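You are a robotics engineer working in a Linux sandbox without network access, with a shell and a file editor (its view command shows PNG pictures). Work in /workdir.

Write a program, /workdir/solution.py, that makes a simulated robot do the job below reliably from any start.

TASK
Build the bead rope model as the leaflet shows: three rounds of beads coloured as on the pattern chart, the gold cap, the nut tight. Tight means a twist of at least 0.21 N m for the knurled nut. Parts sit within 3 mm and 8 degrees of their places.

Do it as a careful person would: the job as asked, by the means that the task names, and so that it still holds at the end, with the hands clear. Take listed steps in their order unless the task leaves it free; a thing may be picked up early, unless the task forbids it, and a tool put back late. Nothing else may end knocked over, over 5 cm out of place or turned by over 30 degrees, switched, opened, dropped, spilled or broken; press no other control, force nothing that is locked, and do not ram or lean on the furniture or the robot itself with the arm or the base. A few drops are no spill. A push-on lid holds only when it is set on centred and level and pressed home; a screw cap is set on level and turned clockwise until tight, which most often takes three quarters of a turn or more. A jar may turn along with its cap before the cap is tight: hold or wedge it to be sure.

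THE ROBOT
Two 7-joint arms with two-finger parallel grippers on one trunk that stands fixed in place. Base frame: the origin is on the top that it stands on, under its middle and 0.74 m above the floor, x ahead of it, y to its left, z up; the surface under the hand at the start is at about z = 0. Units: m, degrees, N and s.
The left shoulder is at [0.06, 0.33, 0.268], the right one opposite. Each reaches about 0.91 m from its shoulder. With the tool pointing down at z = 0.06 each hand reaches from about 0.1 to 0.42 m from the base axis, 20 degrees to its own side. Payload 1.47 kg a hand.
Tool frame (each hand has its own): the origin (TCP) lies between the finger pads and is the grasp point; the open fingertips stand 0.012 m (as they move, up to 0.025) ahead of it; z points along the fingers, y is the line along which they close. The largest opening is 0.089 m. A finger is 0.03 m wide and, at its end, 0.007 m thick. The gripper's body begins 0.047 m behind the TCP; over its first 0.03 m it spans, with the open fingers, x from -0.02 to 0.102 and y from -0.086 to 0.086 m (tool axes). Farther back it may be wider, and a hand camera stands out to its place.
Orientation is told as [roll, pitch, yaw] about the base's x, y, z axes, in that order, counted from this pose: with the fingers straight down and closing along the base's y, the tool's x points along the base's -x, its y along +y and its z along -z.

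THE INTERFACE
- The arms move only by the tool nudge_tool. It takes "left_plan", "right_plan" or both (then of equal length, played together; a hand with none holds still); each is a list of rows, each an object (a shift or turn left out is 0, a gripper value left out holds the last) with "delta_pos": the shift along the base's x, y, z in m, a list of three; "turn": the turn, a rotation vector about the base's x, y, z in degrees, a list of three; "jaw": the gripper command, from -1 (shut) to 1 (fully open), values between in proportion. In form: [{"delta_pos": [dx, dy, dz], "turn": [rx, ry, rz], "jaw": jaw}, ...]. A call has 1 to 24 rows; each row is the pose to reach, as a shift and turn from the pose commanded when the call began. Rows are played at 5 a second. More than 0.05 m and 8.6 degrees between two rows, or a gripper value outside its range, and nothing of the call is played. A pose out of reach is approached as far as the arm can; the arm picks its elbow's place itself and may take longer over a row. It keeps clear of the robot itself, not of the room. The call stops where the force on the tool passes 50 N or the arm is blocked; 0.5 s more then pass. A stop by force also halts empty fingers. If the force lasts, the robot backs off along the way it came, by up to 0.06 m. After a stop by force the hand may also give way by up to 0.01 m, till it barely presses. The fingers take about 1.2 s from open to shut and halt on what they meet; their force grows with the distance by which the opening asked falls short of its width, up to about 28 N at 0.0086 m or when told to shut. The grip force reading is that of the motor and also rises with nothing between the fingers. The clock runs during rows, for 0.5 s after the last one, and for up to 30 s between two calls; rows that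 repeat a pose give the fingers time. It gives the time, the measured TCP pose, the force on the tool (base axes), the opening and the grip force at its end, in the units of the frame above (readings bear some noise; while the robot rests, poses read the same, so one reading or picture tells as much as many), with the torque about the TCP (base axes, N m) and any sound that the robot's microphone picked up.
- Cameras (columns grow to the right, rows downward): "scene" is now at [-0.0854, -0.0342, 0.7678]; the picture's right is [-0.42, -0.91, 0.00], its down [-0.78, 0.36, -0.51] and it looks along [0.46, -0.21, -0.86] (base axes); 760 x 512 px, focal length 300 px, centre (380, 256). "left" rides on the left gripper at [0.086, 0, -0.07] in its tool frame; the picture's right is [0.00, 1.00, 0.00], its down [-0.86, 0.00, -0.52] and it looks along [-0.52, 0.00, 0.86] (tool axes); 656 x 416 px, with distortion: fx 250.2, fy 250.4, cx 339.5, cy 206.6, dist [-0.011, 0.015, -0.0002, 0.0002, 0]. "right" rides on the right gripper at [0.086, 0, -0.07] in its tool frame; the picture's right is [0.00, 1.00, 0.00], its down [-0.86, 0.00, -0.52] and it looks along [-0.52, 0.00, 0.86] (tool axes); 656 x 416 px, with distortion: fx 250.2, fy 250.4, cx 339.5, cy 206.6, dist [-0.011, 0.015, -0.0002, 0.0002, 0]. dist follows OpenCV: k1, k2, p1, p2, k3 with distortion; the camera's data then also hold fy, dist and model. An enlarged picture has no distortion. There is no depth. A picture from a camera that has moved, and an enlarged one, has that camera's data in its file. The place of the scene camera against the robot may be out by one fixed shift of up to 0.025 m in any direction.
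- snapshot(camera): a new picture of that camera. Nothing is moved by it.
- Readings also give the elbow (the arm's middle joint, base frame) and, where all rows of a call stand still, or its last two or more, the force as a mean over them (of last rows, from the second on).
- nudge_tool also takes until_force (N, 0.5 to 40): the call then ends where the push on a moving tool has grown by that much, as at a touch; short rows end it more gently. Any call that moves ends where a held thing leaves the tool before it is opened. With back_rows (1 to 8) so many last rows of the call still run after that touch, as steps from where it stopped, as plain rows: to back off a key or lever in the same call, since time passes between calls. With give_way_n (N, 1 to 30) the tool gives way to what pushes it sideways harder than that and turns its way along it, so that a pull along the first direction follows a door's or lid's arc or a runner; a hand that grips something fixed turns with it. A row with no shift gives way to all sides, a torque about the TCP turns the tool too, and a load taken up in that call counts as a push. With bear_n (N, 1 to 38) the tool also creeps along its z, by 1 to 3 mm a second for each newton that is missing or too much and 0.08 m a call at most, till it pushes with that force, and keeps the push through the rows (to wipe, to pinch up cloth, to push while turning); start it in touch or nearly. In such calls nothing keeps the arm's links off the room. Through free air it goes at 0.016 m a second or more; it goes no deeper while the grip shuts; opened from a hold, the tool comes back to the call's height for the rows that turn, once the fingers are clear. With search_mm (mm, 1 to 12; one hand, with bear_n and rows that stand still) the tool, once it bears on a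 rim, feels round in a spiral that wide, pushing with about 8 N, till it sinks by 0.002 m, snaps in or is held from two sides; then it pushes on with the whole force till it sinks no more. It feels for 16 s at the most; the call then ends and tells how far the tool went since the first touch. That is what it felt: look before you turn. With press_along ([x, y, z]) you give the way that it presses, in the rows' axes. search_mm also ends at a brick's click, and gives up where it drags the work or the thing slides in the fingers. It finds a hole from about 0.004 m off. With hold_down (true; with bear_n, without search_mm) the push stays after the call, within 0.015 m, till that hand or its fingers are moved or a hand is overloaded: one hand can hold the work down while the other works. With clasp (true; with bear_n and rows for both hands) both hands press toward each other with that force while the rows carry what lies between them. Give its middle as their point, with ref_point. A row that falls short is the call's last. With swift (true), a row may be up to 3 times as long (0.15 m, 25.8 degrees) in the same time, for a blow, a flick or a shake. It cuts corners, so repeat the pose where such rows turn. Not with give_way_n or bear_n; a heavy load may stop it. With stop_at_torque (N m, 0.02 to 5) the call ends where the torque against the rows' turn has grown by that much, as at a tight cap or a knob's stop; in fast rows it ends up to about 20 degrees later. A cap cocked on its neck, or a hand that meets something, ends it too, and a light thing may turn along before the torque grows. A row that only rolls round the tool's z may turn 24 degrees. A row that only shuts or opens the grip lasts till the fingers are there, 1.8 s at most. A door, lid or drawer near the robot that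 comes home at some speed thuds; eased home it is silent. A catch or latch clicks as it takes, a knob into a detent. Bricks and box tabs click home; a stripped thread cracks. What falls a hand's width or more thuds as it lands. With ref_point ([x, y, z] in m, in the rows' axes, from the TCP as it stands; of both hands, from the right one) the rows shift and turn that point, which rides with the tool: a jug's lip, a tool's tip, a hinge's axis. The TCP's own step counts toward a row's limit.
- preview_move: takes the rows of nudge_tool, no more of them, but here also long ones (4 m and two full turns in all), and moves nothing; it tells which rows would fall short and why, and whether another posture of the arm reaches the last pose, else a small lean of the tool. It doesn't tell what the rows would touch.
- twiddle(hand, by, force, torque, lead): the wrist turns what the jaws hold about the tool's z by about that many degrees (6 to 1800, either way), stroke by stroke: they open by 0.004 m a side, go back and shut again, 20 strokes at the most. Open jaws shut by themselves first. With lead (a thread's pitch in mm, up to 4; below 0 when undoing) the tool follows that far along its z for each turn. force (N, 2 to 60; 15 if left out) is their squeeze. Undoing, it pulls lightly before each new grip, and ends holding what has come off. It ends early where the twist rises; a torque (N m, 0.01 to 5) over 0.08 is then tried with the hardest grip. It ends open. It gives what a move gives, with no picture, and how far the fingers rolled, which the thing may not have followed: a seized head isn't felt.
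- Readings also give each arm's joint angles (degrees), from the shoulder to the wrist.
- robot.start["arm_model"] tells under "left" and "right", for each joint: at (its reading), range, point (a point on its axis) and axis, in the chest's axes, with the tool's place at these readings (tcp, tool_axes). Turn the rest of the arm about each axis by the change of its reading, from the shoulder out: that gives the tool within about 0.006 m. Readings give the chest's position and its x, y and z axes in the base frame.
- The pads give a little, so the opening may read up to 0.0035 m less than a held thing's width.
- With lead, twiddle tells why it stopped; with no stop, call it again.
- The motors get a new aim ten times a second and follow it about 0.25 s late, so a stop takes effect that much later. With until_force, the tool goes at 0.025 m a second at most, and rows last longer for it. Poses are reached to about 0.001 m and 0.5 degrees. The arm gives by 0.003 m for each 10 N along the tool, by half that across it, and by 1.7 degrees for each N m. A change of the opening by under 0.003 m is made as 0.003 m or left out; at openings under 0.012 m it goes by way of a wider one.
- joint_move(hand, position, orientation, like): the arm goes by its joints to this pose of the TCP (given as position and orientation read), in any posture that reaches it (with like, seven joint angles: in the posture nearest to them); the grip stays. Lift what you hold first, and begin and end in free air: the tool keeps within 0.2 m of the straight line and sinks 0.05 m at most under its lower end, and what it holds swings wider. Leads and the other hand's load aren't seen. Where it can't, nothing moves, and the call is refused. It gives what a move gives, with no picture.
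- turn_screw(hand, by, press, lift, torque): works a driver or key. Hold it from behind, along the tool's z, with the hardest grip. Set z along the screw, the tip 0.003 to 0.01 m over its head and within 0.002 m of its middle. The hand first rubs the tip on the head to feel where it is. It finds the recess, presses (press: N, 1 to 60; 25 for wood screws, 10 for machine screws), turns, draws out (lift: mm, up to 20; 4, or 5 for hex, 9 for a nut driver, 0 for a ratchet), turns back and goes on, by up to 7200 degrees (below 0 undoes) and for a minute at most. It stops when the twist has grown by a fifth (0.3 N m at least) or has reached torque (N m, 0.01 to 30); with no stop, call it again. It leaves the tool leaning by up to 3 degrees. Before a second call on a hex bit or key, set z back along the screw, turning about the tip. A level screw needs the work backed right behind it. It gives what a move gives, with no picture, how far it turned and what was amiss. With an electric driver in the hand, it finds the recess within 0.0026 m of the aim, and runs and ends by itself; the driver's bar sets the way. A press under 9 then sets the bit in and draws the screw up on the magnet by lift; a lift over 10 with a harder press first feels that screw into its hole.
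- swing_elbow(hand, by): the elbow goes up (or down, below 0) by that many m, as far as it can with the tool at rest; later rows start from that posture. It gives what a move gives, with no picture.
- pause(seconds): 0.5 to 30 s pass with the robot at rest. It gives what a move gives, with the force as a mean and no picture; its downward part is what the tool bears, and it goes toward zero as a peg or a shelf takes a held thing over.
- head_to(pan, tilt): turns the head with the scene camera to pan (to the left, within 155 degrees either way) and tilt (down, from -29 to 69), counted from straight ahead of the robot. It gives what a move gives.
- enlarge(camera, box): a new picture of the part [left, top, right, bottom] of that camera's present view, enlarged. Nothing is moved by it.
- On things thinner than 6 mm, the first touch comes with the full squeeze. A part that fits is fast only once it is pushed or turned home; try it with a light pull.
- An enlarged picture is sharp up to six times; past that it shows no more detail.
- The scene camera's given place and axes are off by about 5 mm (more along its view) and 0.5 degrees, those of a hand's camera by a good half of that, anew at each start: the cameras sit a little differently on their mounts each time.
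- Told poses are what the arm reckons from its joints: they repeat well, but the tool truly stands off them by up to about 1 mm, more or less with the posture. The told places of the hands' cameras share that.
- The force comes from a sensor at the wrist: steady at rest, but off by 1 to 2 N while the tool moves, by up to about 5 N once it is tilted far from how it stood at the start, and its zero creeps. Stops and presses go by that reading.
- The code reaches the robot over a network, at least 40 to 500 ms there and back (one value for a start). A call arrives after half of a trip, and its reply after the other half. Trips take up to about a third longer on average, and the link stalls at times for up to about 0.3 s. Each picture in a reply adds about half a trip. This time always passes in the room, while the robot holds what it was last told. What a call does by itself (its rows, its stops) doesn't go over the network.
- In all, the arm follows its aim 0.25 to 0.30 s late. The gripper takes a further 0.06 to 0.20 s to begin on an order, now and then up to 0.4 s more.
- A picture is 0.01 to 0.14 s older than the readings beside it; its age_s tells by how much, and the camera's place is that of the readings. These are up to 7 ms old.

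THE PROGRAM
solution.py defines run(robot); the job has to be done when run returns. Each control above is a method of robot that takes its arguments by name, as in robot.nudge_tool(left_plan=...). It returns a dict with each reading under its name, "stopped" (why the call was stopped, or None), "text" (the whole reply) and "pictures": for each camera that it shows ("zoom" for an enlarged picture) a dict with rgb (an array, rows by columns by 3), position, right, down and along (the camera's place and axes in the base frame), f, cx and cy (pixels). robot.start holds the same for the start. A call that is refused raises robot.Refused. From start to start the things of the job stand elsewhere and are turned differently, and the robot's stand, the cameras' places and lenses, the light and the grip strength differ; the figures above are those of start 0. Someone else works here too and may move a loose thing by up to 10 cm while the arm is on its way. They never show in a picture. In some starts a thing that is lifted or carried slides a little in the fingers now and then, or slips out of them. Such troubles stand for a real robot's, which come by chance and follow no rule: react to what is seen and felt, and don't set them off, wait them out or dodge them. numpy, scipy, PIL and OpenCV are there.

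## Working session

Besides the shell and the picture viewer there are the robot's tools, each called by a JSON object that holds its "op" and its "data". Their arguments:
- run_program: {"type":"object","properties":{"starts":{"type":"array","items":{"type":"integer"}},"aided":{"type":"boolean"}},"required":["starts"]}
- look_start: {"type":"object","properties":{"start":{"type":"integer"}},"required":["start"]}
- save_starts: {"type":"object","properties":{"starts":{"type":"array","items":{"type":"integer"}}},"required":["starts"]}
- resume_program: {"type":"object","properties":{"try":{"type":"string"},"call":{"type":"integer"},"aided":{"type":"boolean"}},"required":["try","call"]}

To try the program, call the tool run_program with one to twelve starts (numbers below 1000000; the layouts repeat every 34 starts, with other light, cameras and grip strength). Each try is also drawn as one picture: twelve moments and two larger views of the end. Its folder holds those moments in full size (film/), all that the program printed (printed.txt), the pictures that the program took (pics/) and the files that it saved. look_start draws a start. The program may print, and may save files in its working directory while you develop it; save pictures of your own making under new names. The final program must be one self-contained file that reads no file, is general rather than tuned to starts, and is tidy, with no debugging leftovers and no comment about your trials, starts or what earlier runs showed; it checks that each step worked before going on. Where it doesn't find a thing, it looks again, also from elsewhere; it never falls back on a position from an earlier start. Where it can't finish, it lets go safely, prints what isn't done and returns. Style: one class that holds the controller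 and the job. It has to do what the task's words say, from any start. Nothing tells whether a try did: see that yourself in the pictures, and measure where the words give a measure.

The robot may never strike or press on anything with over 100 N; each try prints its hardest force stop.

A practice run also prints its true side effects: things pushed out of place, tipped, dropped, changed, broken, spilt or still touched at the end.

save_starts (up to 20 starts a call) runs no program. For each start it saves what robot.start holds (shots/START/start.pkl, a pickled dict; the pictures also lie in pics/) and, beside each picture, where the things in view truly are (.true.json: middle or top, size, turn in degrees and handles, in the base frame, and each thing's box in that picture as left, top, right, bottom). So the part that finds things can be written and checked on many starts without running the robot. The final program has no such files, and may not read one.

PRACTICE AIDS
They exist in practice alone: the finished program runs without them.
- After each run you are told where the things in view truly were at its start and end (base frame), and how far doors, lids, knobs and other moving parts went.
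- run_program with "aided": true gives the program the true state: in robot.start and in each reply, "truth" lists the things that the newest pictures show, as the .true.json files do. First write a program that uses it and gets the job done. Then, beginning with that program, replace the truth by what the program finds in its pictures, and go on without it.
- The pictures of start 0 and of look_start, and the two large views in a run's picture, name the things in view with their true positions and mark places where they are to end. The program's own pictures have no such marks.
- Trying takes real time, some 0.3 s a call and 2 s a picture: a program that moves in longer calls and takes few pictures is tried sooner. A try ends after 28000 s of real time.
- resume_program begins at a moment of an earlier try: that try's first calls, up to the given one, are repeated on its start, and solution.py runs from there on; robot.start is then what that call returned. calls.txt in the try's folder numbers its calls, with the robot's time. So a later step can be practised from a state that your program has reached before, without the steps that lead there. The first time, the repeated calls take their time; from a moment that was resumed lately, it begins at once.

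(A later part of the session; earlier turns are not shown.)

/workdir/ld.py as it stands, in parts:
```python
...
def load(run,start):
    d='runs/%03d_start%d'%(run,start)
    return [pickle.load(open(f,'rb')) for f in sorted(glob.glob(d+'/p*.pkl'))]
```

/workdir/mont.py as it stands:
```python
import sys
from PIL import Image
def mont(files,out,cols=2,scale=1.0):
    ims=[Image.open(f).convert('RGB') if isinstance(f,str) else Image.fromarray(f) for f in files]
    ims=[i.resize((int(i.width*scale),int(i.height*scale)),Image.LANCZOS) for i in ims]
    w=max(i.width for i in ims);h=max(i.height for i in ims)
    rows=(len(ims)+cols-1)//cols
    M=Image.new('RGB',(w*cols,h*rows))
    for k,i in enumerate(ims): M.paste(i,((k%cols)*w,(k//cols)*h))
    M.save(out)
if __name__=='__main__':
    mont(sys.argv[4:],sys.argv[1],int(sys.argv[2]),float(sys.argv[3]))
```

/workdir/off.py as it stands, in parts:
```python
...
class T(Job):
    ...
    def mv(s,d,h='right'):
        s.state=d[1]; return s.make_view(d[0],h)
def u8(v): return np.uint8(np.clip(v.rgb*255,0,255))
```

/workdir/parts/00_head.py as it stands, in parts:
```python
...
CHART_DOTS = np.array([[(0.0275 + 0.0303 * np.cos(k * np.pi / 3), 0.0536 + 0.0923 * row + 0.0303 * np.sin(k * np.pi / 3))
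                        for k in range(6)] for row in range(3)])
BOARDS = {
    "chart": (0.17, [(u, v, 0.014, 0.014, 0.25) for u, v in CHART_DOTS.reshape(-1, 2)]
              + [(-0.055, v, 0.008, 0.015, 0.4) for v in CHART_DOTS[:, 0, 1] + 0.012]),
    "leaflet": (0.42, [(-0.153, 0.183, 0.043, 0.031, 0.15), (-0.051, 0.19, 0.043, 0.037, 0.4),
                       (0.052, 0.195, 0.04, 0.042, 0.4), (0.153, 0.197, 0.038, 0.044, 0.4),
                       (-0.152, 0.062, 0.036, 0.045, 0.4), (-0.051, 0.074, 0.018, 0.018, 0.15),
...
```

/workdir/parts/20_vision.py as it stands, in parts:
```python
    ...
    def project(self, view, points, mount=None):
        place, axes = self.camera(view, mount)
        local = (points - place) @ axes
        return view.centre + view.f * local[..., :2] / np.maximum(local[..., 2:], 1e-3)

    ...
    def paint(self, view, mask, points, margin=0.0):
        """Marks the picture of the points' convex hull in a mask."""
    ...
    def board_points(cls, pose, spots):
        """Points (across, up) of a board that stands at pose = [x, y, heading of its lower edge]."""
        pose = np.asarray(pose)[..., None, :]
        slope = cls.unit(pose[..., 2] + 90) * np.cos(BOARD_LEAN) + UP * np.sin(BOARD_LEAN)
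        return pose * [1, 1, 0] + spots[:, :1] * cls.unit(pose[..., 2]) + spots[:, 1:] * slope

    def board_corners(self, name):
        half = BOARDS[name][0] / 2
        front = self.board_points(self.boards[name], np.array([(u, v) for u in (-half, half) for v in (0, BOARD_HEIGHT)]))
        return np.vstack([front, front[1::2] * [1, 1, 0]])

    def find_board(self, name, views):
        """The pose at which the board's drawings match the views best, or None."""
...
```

```bash
cd /workdir && ls && cat parts/00_head.py && cat parts/20_vision.py
```

```text
e5.npy
ld.py
lib.py
m1.py
m2.py
m3.py
m4.py
m5.py
m6.py
m7.py
mont.py
off.py
parts
pics
runs
shots
solution.py
start0
t1.py
v
"""Builds the bead rope model: three rounds of beads as on the chart, the gold cap and the nut.

The right hand does the work and is guided by its own camera. A pose is [x, y, z, yaw, pitch] of
the TCP (m, degrees); a positive pitch raises the hand's camera side.
"""
from types import SimpleNamespace

import cv2
import numpy as np
from scipy.optimize import least_squares, minimize
from scipy.spatial.transform import Rotation

UP = np.array([0.0, 0.0, 1.0])
FINGERS_DOWN = np.diag([-1.0, 1.0, -1.0])

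# The parts, as solids of revolution: (radius, height) pairs.
BEAD_RADIUS, BEAD_HEIGHT, BEAD_FLAT, BEAD_MOUTH = 0.0145, 0.022, 0.0102, 0.005
BEAD_SHAPE = [(BEAD_RADIUS - (BEAD_RADIUS - BEAD_FLAT) * t * t, t * BEAD_HEIGHT / 2) for t in np.linspace(-1, 1, 11)]
STAND_SHAPE = [(0.068, 0.010), (0.068, 0.022), (0.058, 0.028)]
STAND_RADIUS, STAND_FLOOR = 0.068, 0.028
PIN_RING, PIN_RADIUS, PIN_TOP = 0.033, 0.0025, 0.102
ROD_RADIUS, ROD_TOP = 0.003, 0.135
CAP_RADIUS, CAP_HEIGHT, KNOB_RADIUS = 0.038, 0.034, 0.011
NUT_RADIUS, NUT_HEIGHT = 0.0155, 0.026

HUES = {"pink": (-45, 0), "yellow": (31, 68), "teal": (160, 205), "wood": (8, 30)}
COLOURS = ("pink", "yellow", "teal")

# The two leaning boards. Marks are (across, up, half width, half height, brightness) of their drawings.
BOARD_LEAN, BOARD_HEIGHT = np.radians(60), 0.30
CHART_DOTS = np.array([[(0.0275 + 0.0303 * np.cos(k * np.pi / 3), 0.0536 + 0.0923 * row + 0.0303 * np.sin(k * np.pi / 3))
                        for k in range(6)] for row in range(3)])
BOARDS = {
    "chart": (0.17, [(u, v, 0.014, 0.014, 0.25) for u, v in CHART_DOTS.reshape(-1, 2)]
              + [(-0.055, v, 0.008, 0.015, 0.4) for v in CHART_DOTS[:, 0, 1] + 0.012]),
    "leaflet": (0.42, [(-0.153, 0.183, 0.043, 0.031, 0.15), (-0.051, 0.19, 0.043, 0.037, 0.4),
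                       (0.052, 0.195, 0.04, 0.042, 0.4), (0.153, 0.197, 0.038, 0.044, 0.4),
                       (-0.152, 0.062, 0.036, 0.045, 0.4), (-0.051, 0.074, 0.018, 0.018, 0.15),
                       (-0.051, 0.015, 0.045, 0.03, 0.5), (0.052, 0.066, 0.044, 0.046, 0.15),
                       (0.154, 0.071, 0.046, 0.046, 0.15)]),
}
    # ------------------------------------------------------------------ pictures

    @staticmethod
    def unit(degrees):
        angle = np.radians(degrees)
        return np.stack([np.cos(angle), np.sin(angle), np.zeros_like(angle)], -1)

    @classmethod
    def solid(cls, shape, count=60):
        """Points on the circles of a solid of revolution."""
        circle = cls.unit(np.arange(count) * 360 / count)
        return np.concatenate([radius * circle + height * UP for radius, height in shape])

    @staticmethod
    def finger_points(width, side):
        """Corners of one finger's pad and of its linkage in the tool frame."""
        swing = np.arcsin(np.clip((width / 2 - 0.009) / 0.055, -1, 1))
        tip, face = 0.055 * np.cos(swing) - 0.0299, width / 2
        pad = [(x, side * (face + thick), tip - back) for x in (-0.016, 0.016)
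               for thick, back in ((0, 0), (0.007, 0), (0, 0.04), (0.016, 0.04))]
        links = [(x, side * y, z) for x in (-0.018, 0.018)
                 for y, z in ((face + 0.002, tip - 0.04), (face + 0.018, tip - 0.038), (face + 0.037, tip - 0.06),
                              (0.05, -0.09), (0.012, -0.08))]
        return np.array(pad), np.array(links)

    def make_view(self, picture, hand):
        """An undistorted, white-balanced picture with its camera's data and a mask of the hand's own fingers."""
        rgb = np.asarray(picture["rgb"], np.float32) / 255
        centre, f = np.array([picture["cx"], picture["cy"]]), picture["f"]
        if picture.get("dist") is not None:
            lens = np.array([[f, 0, centre[0]], [0, picture.get("fy", f), centre[1]], [0, 0, 1]])
            rgb = cv2.undistort(rgb, lens, np.asarray(picture["dist"], float), None, np.array(
                [[f, 0, centre[0]], [0, f, centre[1]], [0, 0, 1]]))
        if hand not in self.white:
            _, saturation, value = cv2.split(cv2.cvtColor(rgb, cv2.COLOR_RGB2HSV))
            grey = rgb[(saturation < 0.3) & (value > 0.2) & (value < 0.9)]
            self.white[hand] = np.median(grey / grey.mean(1, keepdims=True), 0) if len(grey) else np.ones(3, np.float32)
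        rgb = rgb / self.white[hand]
        axes = Rotation.from_matrix(np.array([picture[k] for k in ("right", "down", "along")]).T).as_matrix()
        view = SimpleNamespace(rgb=rgb, f=f, centre=centre, hand=hand, told=(np.array(picture["position"], float), axes),
                               size=np.array(rgb.shape[1::-1]), tool=self.tool(hand))
        view.hsv = cv2.cvtColor(cv2.GaussianBlur(rgb, (0, 0), 0.6), cv2.COLOR_RGB2HSV)
        view.hsv[..., 0] = (view.hsv[..., 0] + 90) % 360 - 90
        margin = 0.001 if self.calibrated and hand == "right" else 0.005
        view.fingers = np.zeros(rgb.shape[:2], np.uint8)
        for side in (-1, 1):
            for part in self.finger_points(self.width(hand), side):
                self.paint(view, view.fingers, view.tool[0] + part @ view.tool[1].T, margin)
        return view

    def camera(self, view, mount=None):
        """Place and axes of a view's camera, corrected by how it sits on its mount."""
        mount = self.mount[view.hand] if mount is None else mount
        place, axes = view.told
        return place + axes @ mount[:3], axes @ Rotation.from_rotvec(mount[3:]).as_matrix()

    def project(self, view, points, mount=None):
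        place, axes = self.camera(view, mount)
        local = (points - place) @ axes
        return view.centre + view.f * local[..., :2] / np.maximum(local[..., 2:], 1e-3)

    def on_level(self, view, pixel, height):
        """Where a pixel's ray meets a level plane, or None."""
        place, axes = self.camera(view)
        ray = axes @ np.append((pixel - view.centre) / view.f, 1)
        return place + ray * (height - place[2]) / ray[2] if ray[2] < -0.2 * np.linalg.norm(ray) else None

    def scale(self, view, points):
        """Pixels to a metre at these points."""
        place, axes = self.camera(view)
        return view.f / np.maximum((points - place) @ axes[:, 2], 1e-3)

    def paint(self, view, mask, points, margin=0.0):
        """Marks the picture of the points' convex hull in a mask."""
        place, axes = self.camera(view)
        depth = (points - place) @ axes[:, 2]
        ahead, behind = points[depth >= 0.01], points[depth < 0.01]
        if not len(ahead):
            return
        if len(behind):
            share = (depth[depth >= 0.01, None] - 0.01) / (depth[depth >= 0.01, None] - depth[depth < 0.01])
            ahead = np.vstack([ahead, (ahead[:, None] + share[..., None] * (behind - ahead[:, None])).reshape(-1, 3)])
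        hull = cv2.convexHull(np.round(self.project(view, ahead)).clip(-30000, 30000).astype(np.int32))
        cv2.fillConvexPoly(mask, hull, 1)
        if margin:
            cv2.polylines(mask, [hull], True, 1, int(2 * margin * np.median(self.scale(view, ahead))) + 1)

    @staticmethod
    def unmasked(view, pixels, mask, border=2):
        inside = ((pixels >= border) & (pixels < view.size - 1 - border)).all(-1)
        column, row = np.moveaxis(np.clip(pixels + 0.5, 0, view.size - 1).astype(int), -1, 0)
        return inside & (mask[row, column] == 0)

    @staticmethod
    def sample(image, pixels):
        flat = np.float32(pixels).reshape(len(pixels), -1, 2)
        values = cv2.remap(image, flat[..., 0], flat[..., 1], cv2.INTER_LINEAR, borderMode=cv2.BORDER_REPLICATE)
        return values.reshape(pixels.shape[:-1] + image.shape[2:])

    @staticmethod
    def tinted(hsv, name):
        low, high = HUES[name]
        least = {"wood": 0.2, "yellow": 0.4}.get(name, 0.3)
        return (hsv[..., 0] > low) & (hsv[..., 0] < high) & (hsv[..., 1] > least) & (hsv[..., 2] > 0.07)

    # ------------------------------------------------------------------ the boards

    @classmethod
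    def board_points(cls, pose, spots):
        """Points (across, up) of a board that stands at pose = [x, y, heading of its lower edge]."""
        pose = np.asarray(pose)[..., None, :]
        slope = cls.unit(pose[..., 2] + 90) * np.cos(BOARD_LEAN) + UP * np.sin(BOARD_LEAN)
        return pose * [1, 1, 0] + spots[:, :1] * cls.unit(pose[..., 2]) + spots[:, 1:] * slope

    def board_corners(self, name):
        half = BOARDS[name][0] / 2
        front = self.board_points(self.boards[name], np.array([(u, v) for u in (-half, half) for v in (0, BOARD_HEIGHT)]))
        return np.vstack([front, front[1::2] * [1, 1, 0]])

    def find_board(self, name, views):
        """The pose at which the board's drawings match the views best, or None."""
        width, marks = BOARDS[name]

        def pattern(pitch):
            across, up = np.arange(pitch / 2, width, pitch) - width / 2, np.arange(pitch / 2, 0.27, pitch)
            spots = np.stack(np.meshgrid(across, up), -1).reshape(-1, 2)
            shade = np.ones(len(spots))
            for u, v, a, b, level in marks:
                depth = (1 - np.linalg.norm((spots - (u, v)) / (a, b), axis=1)) * min(a, b)
                shade = np.minimum(shade, 1 - (1 - level) * np.clip(0.5 + depth / 0.008, 0, 1))
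            return spots, shade

        def score(poses, spots, shade):
            points, total = self.board_points(poses, spots), 0
            for view, image in zip(views, images):
                pixels = self.project(view, points)
                seen = self.unmasked(view, pixels, view.fingers)
                count = seen.sum(-1, keepdims=True) + 1e-6
                values = self.sample(image, pixels.clip(-9, 9999))
                a, b = ((x - (x * seen).sum(-1, keepdims=True) / count) * seen for x in (values, shade))
                match = (a * b).sum(-1) / np.sqrt(((a * a).sum(-1) + 0.02 * count[:, 0]) * ((b * b).sum(-1) + 0.01))
                total = total + np.maximum(match, 0) ** 3 * count[:, 0] / len(shade)
            return total

        images = [np.log(cv2.GaussianBlur(view.rgb.min(2), (0, 0), 1.5) + 0.03) for view in views]
        step = width / 12
        grid = np.stack(np.meshgrid(np.arange(0.2, 1.0, step), np.arange(-0.7, 0.4, step), np.arange(-60, 61, 10)), -1)
        grid = grid.reshape(-1, 3)
        grid[:, 2] += np.degrees(np.arctan2(grid[:, 1], grid[:, 0])) - 60
        spots, shade = pattern(width / 20)
        coarse = np.concatenate([np.flatnonzero(part)[::max(part.sum() // 25, 1)] for part in (shade < 0.5, shade > 0.95)])
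        scores = np.concatenate([score(part, spots[coarse], shade[coarse])
                                 for part in np.array_split(grid, len(grid) // 2000 + 1)])
        near = grid[np.argsort(-scores)[:300]]
        near = near[np.argsort(-score(near, spots, shade))[:4]]
        best = min((minimize(lambda pose: -score(pose[None], spots, shade)[0], start, method="Nelder-Mead",
                             options={"initial_simplex": start + np.vstack([np.zeros(3), np.diag([0.01, 0.01, 5])]),
                                      "xatol": 0.05, "fatol": 0.002}) for start in near), key=lambda result: result.fun)
        return best.x if -best.fun > 0.5 else None

    def read_chart(self, views):
        """The colours of the three rounds, anticlockwise from the chart's right; None if a dot is unclear."""
        around = np.array([(0, 0), (1, 0), (-1, 0), (0, 1), (0, -1)]) * 0.004
        points = self.board_points(self.boards["chart"], (CHART_DOTS[:, :, None] + around).reshape(-1, 2))
        votes = np.zeros((len(COLOURS), len(points)))
        for view in views:
            pixels = self.project(view, points)
            hsv = self.sample(view.hsv, pixels.clip(-9, 9999))
            votes += [self.tinted(hsv, colour) & self.unmasked(view, pixels, view.fingers) for colour in COLOURS]
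        votes = votes.reshape(len(COLOURS), 3, 6, -1).sum(-1)
        if (votes.max(0) < np.maximum(4, 0.75 * votes.sum(0))).any():
            return None
        return [[COLOURS[k] for k in row] for row in votes.argmax(0)]

    # ------------------------------------------------------------------ things on the desk

    def blind_mask(self, view):
        """Pixels in which the desk isn't seen: the fingers, the boards and the stand."""
        mask = view.fingers.copy()
        for name in self.boards:
            self.paint(view, mask, self.board_corners(name), 0.003)
        if self.stand is not None:
            shape = [(PIN_RING + BEAD_RADIUS, z) for z in (STAND_FLOOR, STAND_FLOOR + BEAD_HEIGHT * max(self.filled))]
            self.paint(view, mask, self.stand * [1, 1, 0] + self.solid(shape, 24), 0.002)
        return mask

    def blobs(self, view, mask, blind, radius, height, sizes):
        """The round patches of a mask that are as large as a thing of this radius whose middle is at this height."""
        found = []
        contours, _ = cv2.findContours(np.uint8(mask & (blind == 0)), cv2.RETR_EXTERNAL, cv2.CHAIN_APPROX_NONE)
        near_blind = cv2.dilate(blind, np.ones((3, 3), np.uint8))
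        for contour in contours:
            if len(contour) < 14:
                continue
            hull = cv2.convexHull(contour)
            moments = cv2.moments(hull)
            if moments["m00"] < 20:
                continue
            pixel = np.array([moments["m10"], moments["m01"]]) / moments["m00"]
            place = self.on_level(view, pixel, height)
            if place is None or not (-0.2 < place[0] < 1.0 and -0.85 < place[1] < 0.4):
                continue
            slant = np.hypot(1, np.linalg.norm(pixel - view.centre) / view.f)
            area = moments["m00"] + cv2.arcLength(hull, True) / 2
            size = area / (np.pi * (radius * self.scale(view, place)) ** 2 * slant)
            spread = np.linalg.eigvalsh([[moments["mu20"], moments["mu11"]], [moments["mu11"], moments["mu02"]]])
            cut = 1 - self.unmasked(view, contour[:, 0].astype(float), near_blind, 1).mean()
            if sizes[0] < size < sizes[1] and spread[1] < (1.5 * slant) ** 2 * spread[0] and cut < 0.15:
                found.append(SimpleNamespace(place=place, size=size, pixel=pixel, view=view,
                                             range=np.linalg.norm(place - self.camera(view)[0])))
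        return found

    def detect(self, view):
        """The loose beads, the cap and the nut that a view shows."""
        blind, found = self.blind_mask(view), []

        def add(kind, mask, radius, height, sizes):
            for blob in self.blobs(view, mask, blind, radius, height, sizes):
                blob.kind = kind
                found.append(blob)

        for colour in COLOURS:
            add(colour, self.tinted(view.hsv, colour), BEAD_RADIUS, BEAD_HEIGHT / 2, (0.55, 1.5))
        add("cap", self.tinted(view.hsv, "yellow"), CAP_RADIUS, 0.012, (0.55, 1.3))
        value = view.hsv[..., 2]
        span = int(6 * NUT_RADIUS * view.f / self.camera(view)[0][2]) | 1
        desk = cv2.morphologyEx(value, cv2.MORPH_CLOSE, np.ones((span, span), np.uint8))
        add("nut", (value < 0.45 * desk) & (view.hsv[..., 1] < 0.4), NUT_RADIUS, NUT_HEIGHT / 2, (0.55, 1.6))
        return found

    @staticmethod
    def agreed(sightings, spread):
        """Groups sightings of the same kind and place; gives each group's mean, the best seen first."""
        groups = []
        for seen in sorted(sightings, key=lambda s: s.range):
            group = next((g for g in groups if g[0].kind == seen.kind and np.linalg.norm(g[0].place - seen.place) < spread), None)
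            groups.append([seen]) if group is None else group.append(seen)
        things = [SimpleNamespace(kind=g[0].kind, votes=len(g), range=g[0].range,
                                  place=np.average([s.place for s in g], 0, [s.range ** -4 for s in g])) for g in groups]
        return sorted(things, key=lambda thing: (-thing.votes, thing.range))

    def spot_stand(self, views):
        """The middle of the wooden disc on the grey desk, roughly, or None."""
        step = 0.004
        grid = np.stack(np.meshgrid(np.arange(0.05, 0.9, step), np.arange(-0.75, 0.3, step), [0.02], indexing="ij"), -1)[:, :, 0]
        offsets = np.arange(-23, 24) * step
        radius = np.hypot(*np.meshgrid(offsets, offsets))
        rim, beside = np.float32((radius > 0.046) & (radius < 0.066)), np.float32((radius > 0.072) & (radius < 0.09))
        wood, seen = np.zeros(grid.shape[:2], np.float32), np.zeros(grid.shape[:2], np.float32)
        for view in views:
            blind = view.fingers.copy()
            for name in self.boards:
                self.paint(view, blind, self.board_corners(name), 0.003)
            pixels = self.project(view, grid).clip(-9, 9999)
            clear = self.unmasked(view, pixels, blind)
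            seen += clear
            wood += clear * self.sample(np.float32(self.tinted(view.hsv, "wood")), pixels)
        shares = [cv2.filter2D(wood / np.maximum(seen, 1), -1, kernel / kernel.sum()) for kernel in (rim, beside)]
        match = shares[0] - shares[1]
        best = np.unravel_index(match.argmax(), match.shape)
        return grid[best][:2] if match[best] > 0.3 else None
```

```bash
cd /workdir && cat parts/25_fit.py && cat off.py && cat t1.py && cat ld.py && cat lib.py
```

```text
    # ------------------------------------------------------------------ fitting shapes to edges

    def outline(self, view, points, place, count=90, mount=None):
        """Evenly spread points on a convex solid's outline, in its own frame, with their outward normals in the picture."""
        pixels = self.project(view, place(points), mount)
        hull = cv2.convexHull(np.float32(pixels), returnPoints=False)[:, 0]
        following = np.roll(hull, -1)
        sides = pixels[following] - pixels[hull]
        lengths = np.linalg.norm(sides, axis=1) + 1e-9
        ends = np.cumsum(lengths)
        along = (np.arange(count) + 0.5) / count * ends[-1]
        k = np.searchsorted(ends, along)
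        share = ((ends[k] - along) / lengths[k])[:, None]
        normals = sides[k, ::-1] * [1, -1] / lengths[k, None]
        normals *= np.sign(((pixels[hull[k]] - pixels[hull].mean(0)) * normals).sum(1, keepdims=True))
        return points[hull[k]] * share + points[following[k]] * (1 - share), normals

    def edges(self, image, pixels, normals, reach, half=None, length=2.0):
        """Shift along each normal to the clearest edge, and its strength.

        A one-channel image must fall outwards; with half, a pair of edges that far to either side is sought.
        """
        extra = 1.0 if half is None else np.ceil(half.max()) + 1.0
        steps = np.arange(-np.ceil(reach) - extra, np.ceil(reach) + extra + 0.01, 0.5)
        beside = np.linspace(-length, length, 5)[:, None] * (normals[:, ::-1] * [1, -1])[:, None, None]
        profile = self.sample(image, pixels[:, None, None] + steps[:, None, None] * normals[:, None, None] + beside).mean(2)
        slope = np.zeros_like(profile)
        slope[:, 2:-2] = profile[:, :-4] - profile[:, 4:] + profile[:, 1:-3] - profile[:, 3:-1]
        slope = np.linalg.norm(slope, axis=2) if slope.ndim == 3 else np.maximum(slope, 0)
        if half is not None:
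            slope = np.array([np.sqrt(np.interp(steps - h, steps, s) * np.interp(steps + h, steps, s))
                              for s, h in zip(slope, half)])
        weighted = slope * np.where(np.abs(steps) <= reach, 1 - 0.3 * (steps / reach) ** 2, 0)
        k, rows = weighted.argmax(1).clip(1, len(steps) - 2), np.arange(len(pixels))
        before, peak, after = (slope[rows, k + d] for d in (-1, 0, 1))
        fine = np.clip(0.5 * (before - after) / np.minimum(before - 2 * peak + after, -1e-9), -1, 1)
        return steps[k] + 0.5 * fine, peak * ((peak >= before) & (peak >= after))

    def trace(self, view, image, points, normals, place, reach, mask, mount=None, half=None, least=0.03):
        """Matches model points with edges of the picture."""
        pixels = self.project(view, place(points), mount)
        keep = self.unmasked(view, pixels, mask)
        if not keep.any():
            return []
        points, normals, pixels = points[keep], normals[keep], pixels[keep]
        shift, strength = self.edges(image, pixels, normals, reach, None if half is None else half[keep],
                                     2.0 if half is None else 4.0)
        return [SimpleNamespace(view=view, points=points, normals=normals, targets=pixels + shift[:, None] * normals,
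                                strength=strength, weights=np.clip(strength / least - 1, 0, 2) / 2)]

    def fit(self, start, doubt, pose_of, traces_of, reaches):
        """Moves a model's parameters till its edges lie on the picture's; gives them and the share of edges that agree."""
        def misses(values, traces):
            place, mount = pose_of(values)
            return np.concatenate([((self.project(t.view, place(t.points), mount) - t.targets) * t.normals).sum(1)
                                   for t in traces])

        start, doubt = np.asarray(start, float), np.asarray(doubt, float)
        values = start.copy()
        for reach in reaches:
            traces = traces_of(values, reach)
            if not traces:
                return values, 0.0
            weights = np.concatenate([t.weights for t in traces])
            for _ in range(4):
                miss = misses(values, traces)
                slopes = np.array([misses(values + step, traces) - miss for step in np.diag(doubt * 1e-3)]).T * 1e3
                trust = weights / (1 + (miss / (0.3 * reach)) ** 2)
                values = values - doubt * np.linalg.solve((slopes.T * trust) @ slopes + np.eye(len(values)),
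                                                          (slopes.T * trust) @ miss + (values - start) / doubt)
        return values, float(np.mean((np.abs(misses(values, traces)) < 1.5) & (weights > 0)))

    @staticmethod
    def placing(origin, turn):
        """The map from a part's own frame to the base frame; turn is a rotation vector in degrees."""
        axes = Rotation.from_rotvec(turn, degrees=True).as_matrix()
        return lambda points: origin + points @ axes.T

    def stand_traces(self, view, place, reach, mount=None, rim=True, pins=True, held=()):
        """The edges of the stand's wooden disc and of its pins, as far as beads and fingers leave them free."""
        feet = np.vstack([PIN_RING * self.unit(np.arange(6) * 60.0), np.zeros(3)])
        balls = [place(feet[pin] + UP * (STAND_FLOOR + (level + 0.5) * BEAD_HEIGHT))
                 for pin in range(6) for level in range(self.filled[pin])]
        eye = self.camera(view, mount)[0]

        def free(points, rods):
            rays = place(points) - eye
            clear = np.ones(len(points), bool)
            for middle, radius in [(ball, BEAD_RADIUS + 0.001) for ball in balls] + list(held):
                share = np.clip(rays @ (middle - eye) / (rays * rays).sum(1), 0, 1)
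                clear &= np.linalg.norm(eye + share[:, None] * rays - middle, axis=1) > radius
            for foot, top in zip(place(feet), [PIN_TOP] * 6 + [ROD_TOP]):
                share = np.clip(rays[:, :2] @ (foot - eye)[:2] / ((rays[:, :2] ** 2).sum(1) + 1e-9), 0, 1)
                passing = eye + share[:, None] * rays
                clear &= ((np.linalg.norm((passing - foot)[:, :2], axis=1) > rods) | (passing[:, 2] > top + 0.003)
                          | (np.linalg.norm((rays + eye - foot)[:, :2], axis=1) < 1e-4))
            return clear

        traces = []
        if rim:
            points, normals = self.outline(view, self.solid(STAND_SHAPE, 90), place, 120, mount)
            keep = free(points, 0.004)
            red, blue = view.rgb[..., 0], view.rgb[..., 2]
            image = view.rgb if reach < 3 else cv2.GaussianBlur(np.minimum((red - blue) / (red + blue + 0.03), 0.3), (0, 0), 1)
            traces += self.trace(view, image, points[keep], normals[keep], place, reach, view.fingers, mount)
        if pins:
            points = np.array([foot + UP * z for foot, top in zip(feet, [PIN_TOP] * 6 + [ROD_TOP])
                               for z in np.arange(top - 0.006, 0.045, -0.005)])
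            points = points[free(points, 0.0045)]
            if len(points):
                along = self.project(view, place(points + 0.001 * UP), mount) - self.project(view, place(points), mount)
                normals = along[:, ::-1] * [1, -1] / (np.linalg.norm(along, axis=1, keepdims=True) + 1e-9)
                half = np.where(points[:, :2].any(1), PIN_RADIUS, ROD_RADIUS) * self.scale(view, place(points))
                traces += self.trace(view, view.rgb, points, normals, place, min(reach, 5), view.fingers, mount, half)
        return traces

    def fit_stand(self, view, guess, held=(), turn=30):
        """The stand's [x, y, heading] in one close view, from a guess that is good to about 1 cm, or None."""
        def pose_of(values):
            return self.placing(values[[0, 1, 3]], UP * values[2]), None

        def rim(values, reach):
            return self.stand_traces(view, pose_of(values)[0], reach, pins=False, held=held)

        def whole(values, reach):
            return self.stand_traces(view, pose_of(values)[0], reach, held=held)

        def pin_match(heading):
            place = self.placing(values[[0, 1, 3]], UP * heading)
            traces = self.stand_traces(view, place, 1.5, rim=False, held=held)
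            return np.mean(np.minimum(traces[0].strength, 0.3)) if traces else 0

        wide = 0.012 * self.scale(view, np.append(guess[:2], 0.02))
        values, _ = self.fit(np.append(guess, 0), [0.02, 0.02, 1, 0.0002], pose_of, rim, (wide, wide / 2, 5, 3))
        values[2] = max(guess[2] + np.arange(-turn, turn + 0.1, 1.5), key=pin_match)
        values, share = self.fit(values, [0.003, 0.003, 3, 0.0002], pose_of, whole, (4, 2.5, 2))
        return values[:3] if share > 0.5 else None

    def fit_mount(self, views, guesses):
        """The camera's shift and turn on its mount and the stand's pose, from views all round the stand, or None."""
        def pose_of(values):
            return self.placing(values[:3] * [1, 1, 0], UP * values[2]), values[3:]

        def traces_of(values, reach):
            place, mount = pose_of(values)
            return [t for view in views for t in self.stand_traces(view, place, reach, mount, pins=reach < 6)]

        headings = np.array([guess[2] for guess in guesses])
        heading = headings[0] + np.median((headings - headings[0] + 30) % 60 - 30)
        start = np.concatenate([np.mean(guesses, 0)[:2], [heading], self.mount["right"]])
        values, share = self.fit(start, [0.01, 0.01, 5] + [0.003] * 3 + [0.006] * 3, pose_of, traces_of, (24, 12, 6, 4, 3, 2, 2))
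        return (values[3:], values[:3]) if share > 0.6 else None
import numpy as np, cv2, time, json, pickle, glob
from ld import load
from mont import mont
src=open('parts/00_head.py').read()+"\nclass Job:\n"+open('parts/20_vision.py').read()+"\n"+open('parts/25_fit.py').read()
exec(src)
np.set_printoptions(precision=4,suppress=True,linewidth=200)
class T(Job):
    def __init__(s):
        s.white={}; s.mount={k:np.zeros(6) for k in('left','right')}; s.calibrated=False; s.boards={}; s.stand=None; s.filled=[0]*6
    def tool(s,h): return np.array(s.state[h+'_position']), Rotation.from_euler('xyz',s.state[h+'_orientation'],degrees=True).as_matrix()@FINGERS_DOWN
    def width(s,h): return s.state[h+'_gripper_width']
    def mv(s,d,h='right'):
        s.state=d[1]; return s.make_view(d[0],h)
def u8(v): return np.uint8(np.clip(v.rgb*255,0,255))
from off import *
out={}
for s in [0,3,4,8,10,13,14,15,17,19]:
    D=load(7,s); j=T(); t=time.time()
    V=[j.mv(d) for d in D[:6]]+[j.mv(D[6],'left')]
    for n in BOARDS: j.boards[n]=j.find_board(n,V)
    t1=time.time()-t
    S=j.spot_stand(V); j.stand=np.r_[S,0]
    print(s,j.boards,[''.join(c[0] for c in r) for r in j.read_chart(V)],S,D[-1][2][0]['centre'],round(t1,1))
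    th=j.agreed([b for v in V for b in j.detect(v)],0.02)
    print('   ',{k:[x.votes for x in th if x.kind==k] for k in COLOURS+('cap','nut')})
    print('   odd',[(x.kind,x.votes,x.place[:2].round(2)) for x in th if x.votes<3])
    out[s]=(j.boards,S,[(x.kind,x.votes,x.place) for x in th])
pickle.dump(out,open('survey.pkl','wb'))
import pickle,glob
def load(run,start):
    d='runs/%03d_start%d'%(run,start)
    return [pickle.load(open(f,'rb')) for f in sorted(glob.glob(d+'/p*.pkl'))]
import numpy as np, pickle, time
from scipy.spatial.transform import Rotation as Rot
R0=np.diag([-1.,1,-1])
def Rz(a): return Rot.from_euler('z',a,degrees=True).as_matrix()
class B:
    def __init__(s,robot):
        s.r=robot; s.st=dict(robot.start); s.n=0
    def upd(s,r):
        s.st.update(r)
        if r.get('stopped'): print('STOP',r['stopped'])
        return r
    def pose(s,h):
        return np.array(s.st[h+'_position']), Rot.from_euler('xyz',s.st[h+'_orientation'],degrees=True).as_matrix()@R0
    def yaw(s,h): return s.st[h+'_orientation'][2]
    def move(s,h,p=None,dyaw=0,jaw=None,step=0.04,**kw):
        p0,_=s.pose(h)
        d=np.zeros(3) if p is None else np.array(p)-p0
        n=int(max(1,np.ceil(np.linalg.norm(d)/step),np.ceil(abs(dyaw)/8)))
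        k=int(np.ceil(n/24)); m=int(np.ceil(n/k))
        for j in range(k):
            rows=[{'delta_pos':list(d/k*(i+1)/m),'turn':[0,0,dyaw/k*(i+1)/m]} for i in range(m)]
            if jaw is not None:
                for x in rows: x['jaw']=jaw
            r=s.upd(s.r.nudge_tool(**{h+'_plan':rows},**kw))
            if r['stopped']: break
        s.show(h); return r
    def show(s,h):
        t=s.st
        print(t['time_s'],h,t[h+'_position'],t[h+'_orientation'],'F',t[h+'_wrist_force'],'T',t[h+'_ft_torque'],'w',t[h+'_gripper_width'],t[h+'_finger_force'],'q',t[h+'_joint angles'],'el',t[h+'_elbow'])
    def snap(s,cam,box=None,name=None):
        r=s.r.snapshot(camera=cam) if box is None else s.r.enlarge(camera=cam,box=box)
        p=r['pictures'][cam if box is None else 'zoom']
        s.n+=1
        pickle.dump((p,{k:v for k,v in s.st.items() if k!='pictures'},r.get('truth')),open('p%02d.pkl'%s.n,'wb'))
        return p,r
    def campose(s,h):
        p,R=s.pose(h)
        return p+R@[0.086,0,-0.07], R@np.array([[0,1,0],[-0.856,0,-0.517],[-0.517,0,0.856]]).T
    def zoom(s,h,P,rad):
        c,M=s.campose(h); v=M.T@(np.array(P)-c)
        u=np.array([339.5,206.6])+250.2*v[:2]/v[2]
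        r=max(250.2*rad/v[2]*np.linalg.norm(v)/v[2],35)
        box=[int(max(0,u[0]-r*1.55)),int(max(0,u[1]-r)),int(min(656,u[0]+r*1.55)),int(min(416,u[1]+r))]
        return s.snap(h,box)
SH={'right':np.array([0.06,-0.33]),'left':np.array([0.06,0.33])}
def ori(yaw,lean=(0,0)):
    # lean: horizontal vector (deg) toward which the fingers point
    v=np.array([lean[1],-lean[0],0.0])
    return Rot.from_rotvec(v,degrees=True).as_matrix()@Rz(yaw)@R0
def azim(h,p):
    d=np.array(p[:2])-SH[h]; return np.degrees(np.arctan2(d[1],d[0]))
def split(h,p,R):
    z=R[:,2]; t=np.degrees(np.arccos(np.clip(-z[2],-1,1))); n=np.linalg.norm(z[:2])
    lean=z[:2]/n*t if n>1e-9 else np.zeros(2)
    Y=Rot.from_rotvec([-lean[1],lean[0],0],degrees=True).as_matrix()@R@R0.T
    yaw=np.degrees(np.arctan2(Y[1,0],Y[0,0]))
    return yaw,lean
class C(B):
    def __init__(s,robot):
        super().__init__(robot); s.y={'left':0.,'right':0.}
    def cur(s,h):
        p,R=s.pose(h); y,l=split(h,p,R); y=s.y[h]+(y-s.y[h]+180)%360-180; s.y[h]=y
        return p,y,l
    def path(s,h,ways,step=0.04,ang=8):
        p,y,l=s.cur(h); out=[]
        for (p1,y1,l1) in ways:
            p1=np.array(p1,float); l1=np.array(l1,float)
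            a0,a1=azim(h,p),azim(h,p1); r0,r1=np.linalg.norm(p[:2]-SH[h]),np.linalg.norm(p1[:2]-SH[h])
            L=np.linalg.norm([np.radians(a1-a0)*max(r0,r1),r1-r0,p1[2]-p[2]])
            n=int(max(1,np.ceil(L/step),np.ceil(np.hypot(y1-y,np.linalg.norm(l1-l))/ang)))
            for i in range(1,n+1):
                t=i/n; a=np.radians(a0+(a1-a0)*t); r=r0+(r1-r0)*t
                out.append((np.r_[SH[h]+r*np.array([np.cos(a),np.sin(a)]),p[2]+(p1[2]-p[2])*t],y+(y1-y)*t,l+(l1-l)*t))
            p,y,l=p1,y1,l1
        return out
    def rows(s,h,pts):
        p,R=s.pose(h)
        return [{'delta_pos':[float(v) for v in q-p],'turn':[float(v) for v in Rot.from_matrix(ori(y,l)@R.T).as_rotvec(degrees=True)]} for q,y,l in pts]
    def go(s,h,*ways,jaw=None,step=0.04,**kw):
        pts=s.path(h,ways,step=step)
        while pts:
            k=int(np.ceil(len(pts)/np.ceil(len(pts)/20)))
            rows=s.rows(h,pts[:k])
            if jaw is not None:
                for x in rows: x['jaw']=jaw
            r=s.upd(s.r.nudge_tool(**{h+'_plan':rows},**kw)); s.y[h]=pts[k-1][1]; pts=pts[k:]
            if r['stopped']: break
        s.show(h); return r
    def prev(s,h,*ways):
        pts=s.path(h,ways,step=0.1,ang=30)
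        return s.r.preview_move(**{h+'_plan':s.rows(h,pts)})
```

```bash
cd /workdir && cat > t1b.py <<'E'
from off import *
import sys
s=int(sys.argv[1])
D=load(7,s); j=T()
V=[j.mv(d) for d in D[:6]]+[j.mv(D[6],'left')]
for n in BOARDS: j.boards[n]=j.find_board(n,V)
print(j.boards)
ims=[]
for v in V:
    im=u8(v).copy()
    for n in BOARDS:
        if j.boards[n] is None: continue
        m=np.zeros(im.shape[:2],np.uint8); j.paint(v,m,j.board_corners(n))
        c,_=cv2.findContours(m,cv2.RETR_EXTERNAL,cv2.CHAIN_APPROX_NONE); cv2.drawContours(im,c,-1,(255,0,0),1)
    if j.boards['chart'] is not None:
        for p in j.project(v,j.board_points(j.boards['chart'],CHART_DOTS.reshape(-1,2))): 
            if abs(p).max()<2000: cv2.circle(im,(int(p[0]),int(p[1])),1,(0,0,255),-1)
    ims.append(im)
mont(ims,'v/a.png',3,1)
E
rm -f v/a.png; python3 t1b.py 0; grep -i -E "chart|leaflet" runs/007_start0/printed.txt | head; python3 -c "
import json
for t in json.load(open('shots/0/pics/000_scene.true.json'))[:3] if isinstance(json.load(open('shots/0/pics/000_scene.true.json')),list) else []: print(t)"; ls shots/0 shots/0/pics
```

```text
{'chart': array([  0.7952,  -0.3247, -35.0156]), 'leaflet': array([  0.5106,  -0.0231, -43.673 ])}
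shots/0:
pics
start.pkl

shots/0/pics:
000_left.json
000_left.png
000_left.true.json
000_right.json
000_right.png
000_right.true.json
000_scene.json
000_scene.png
000_scene.true.json
```

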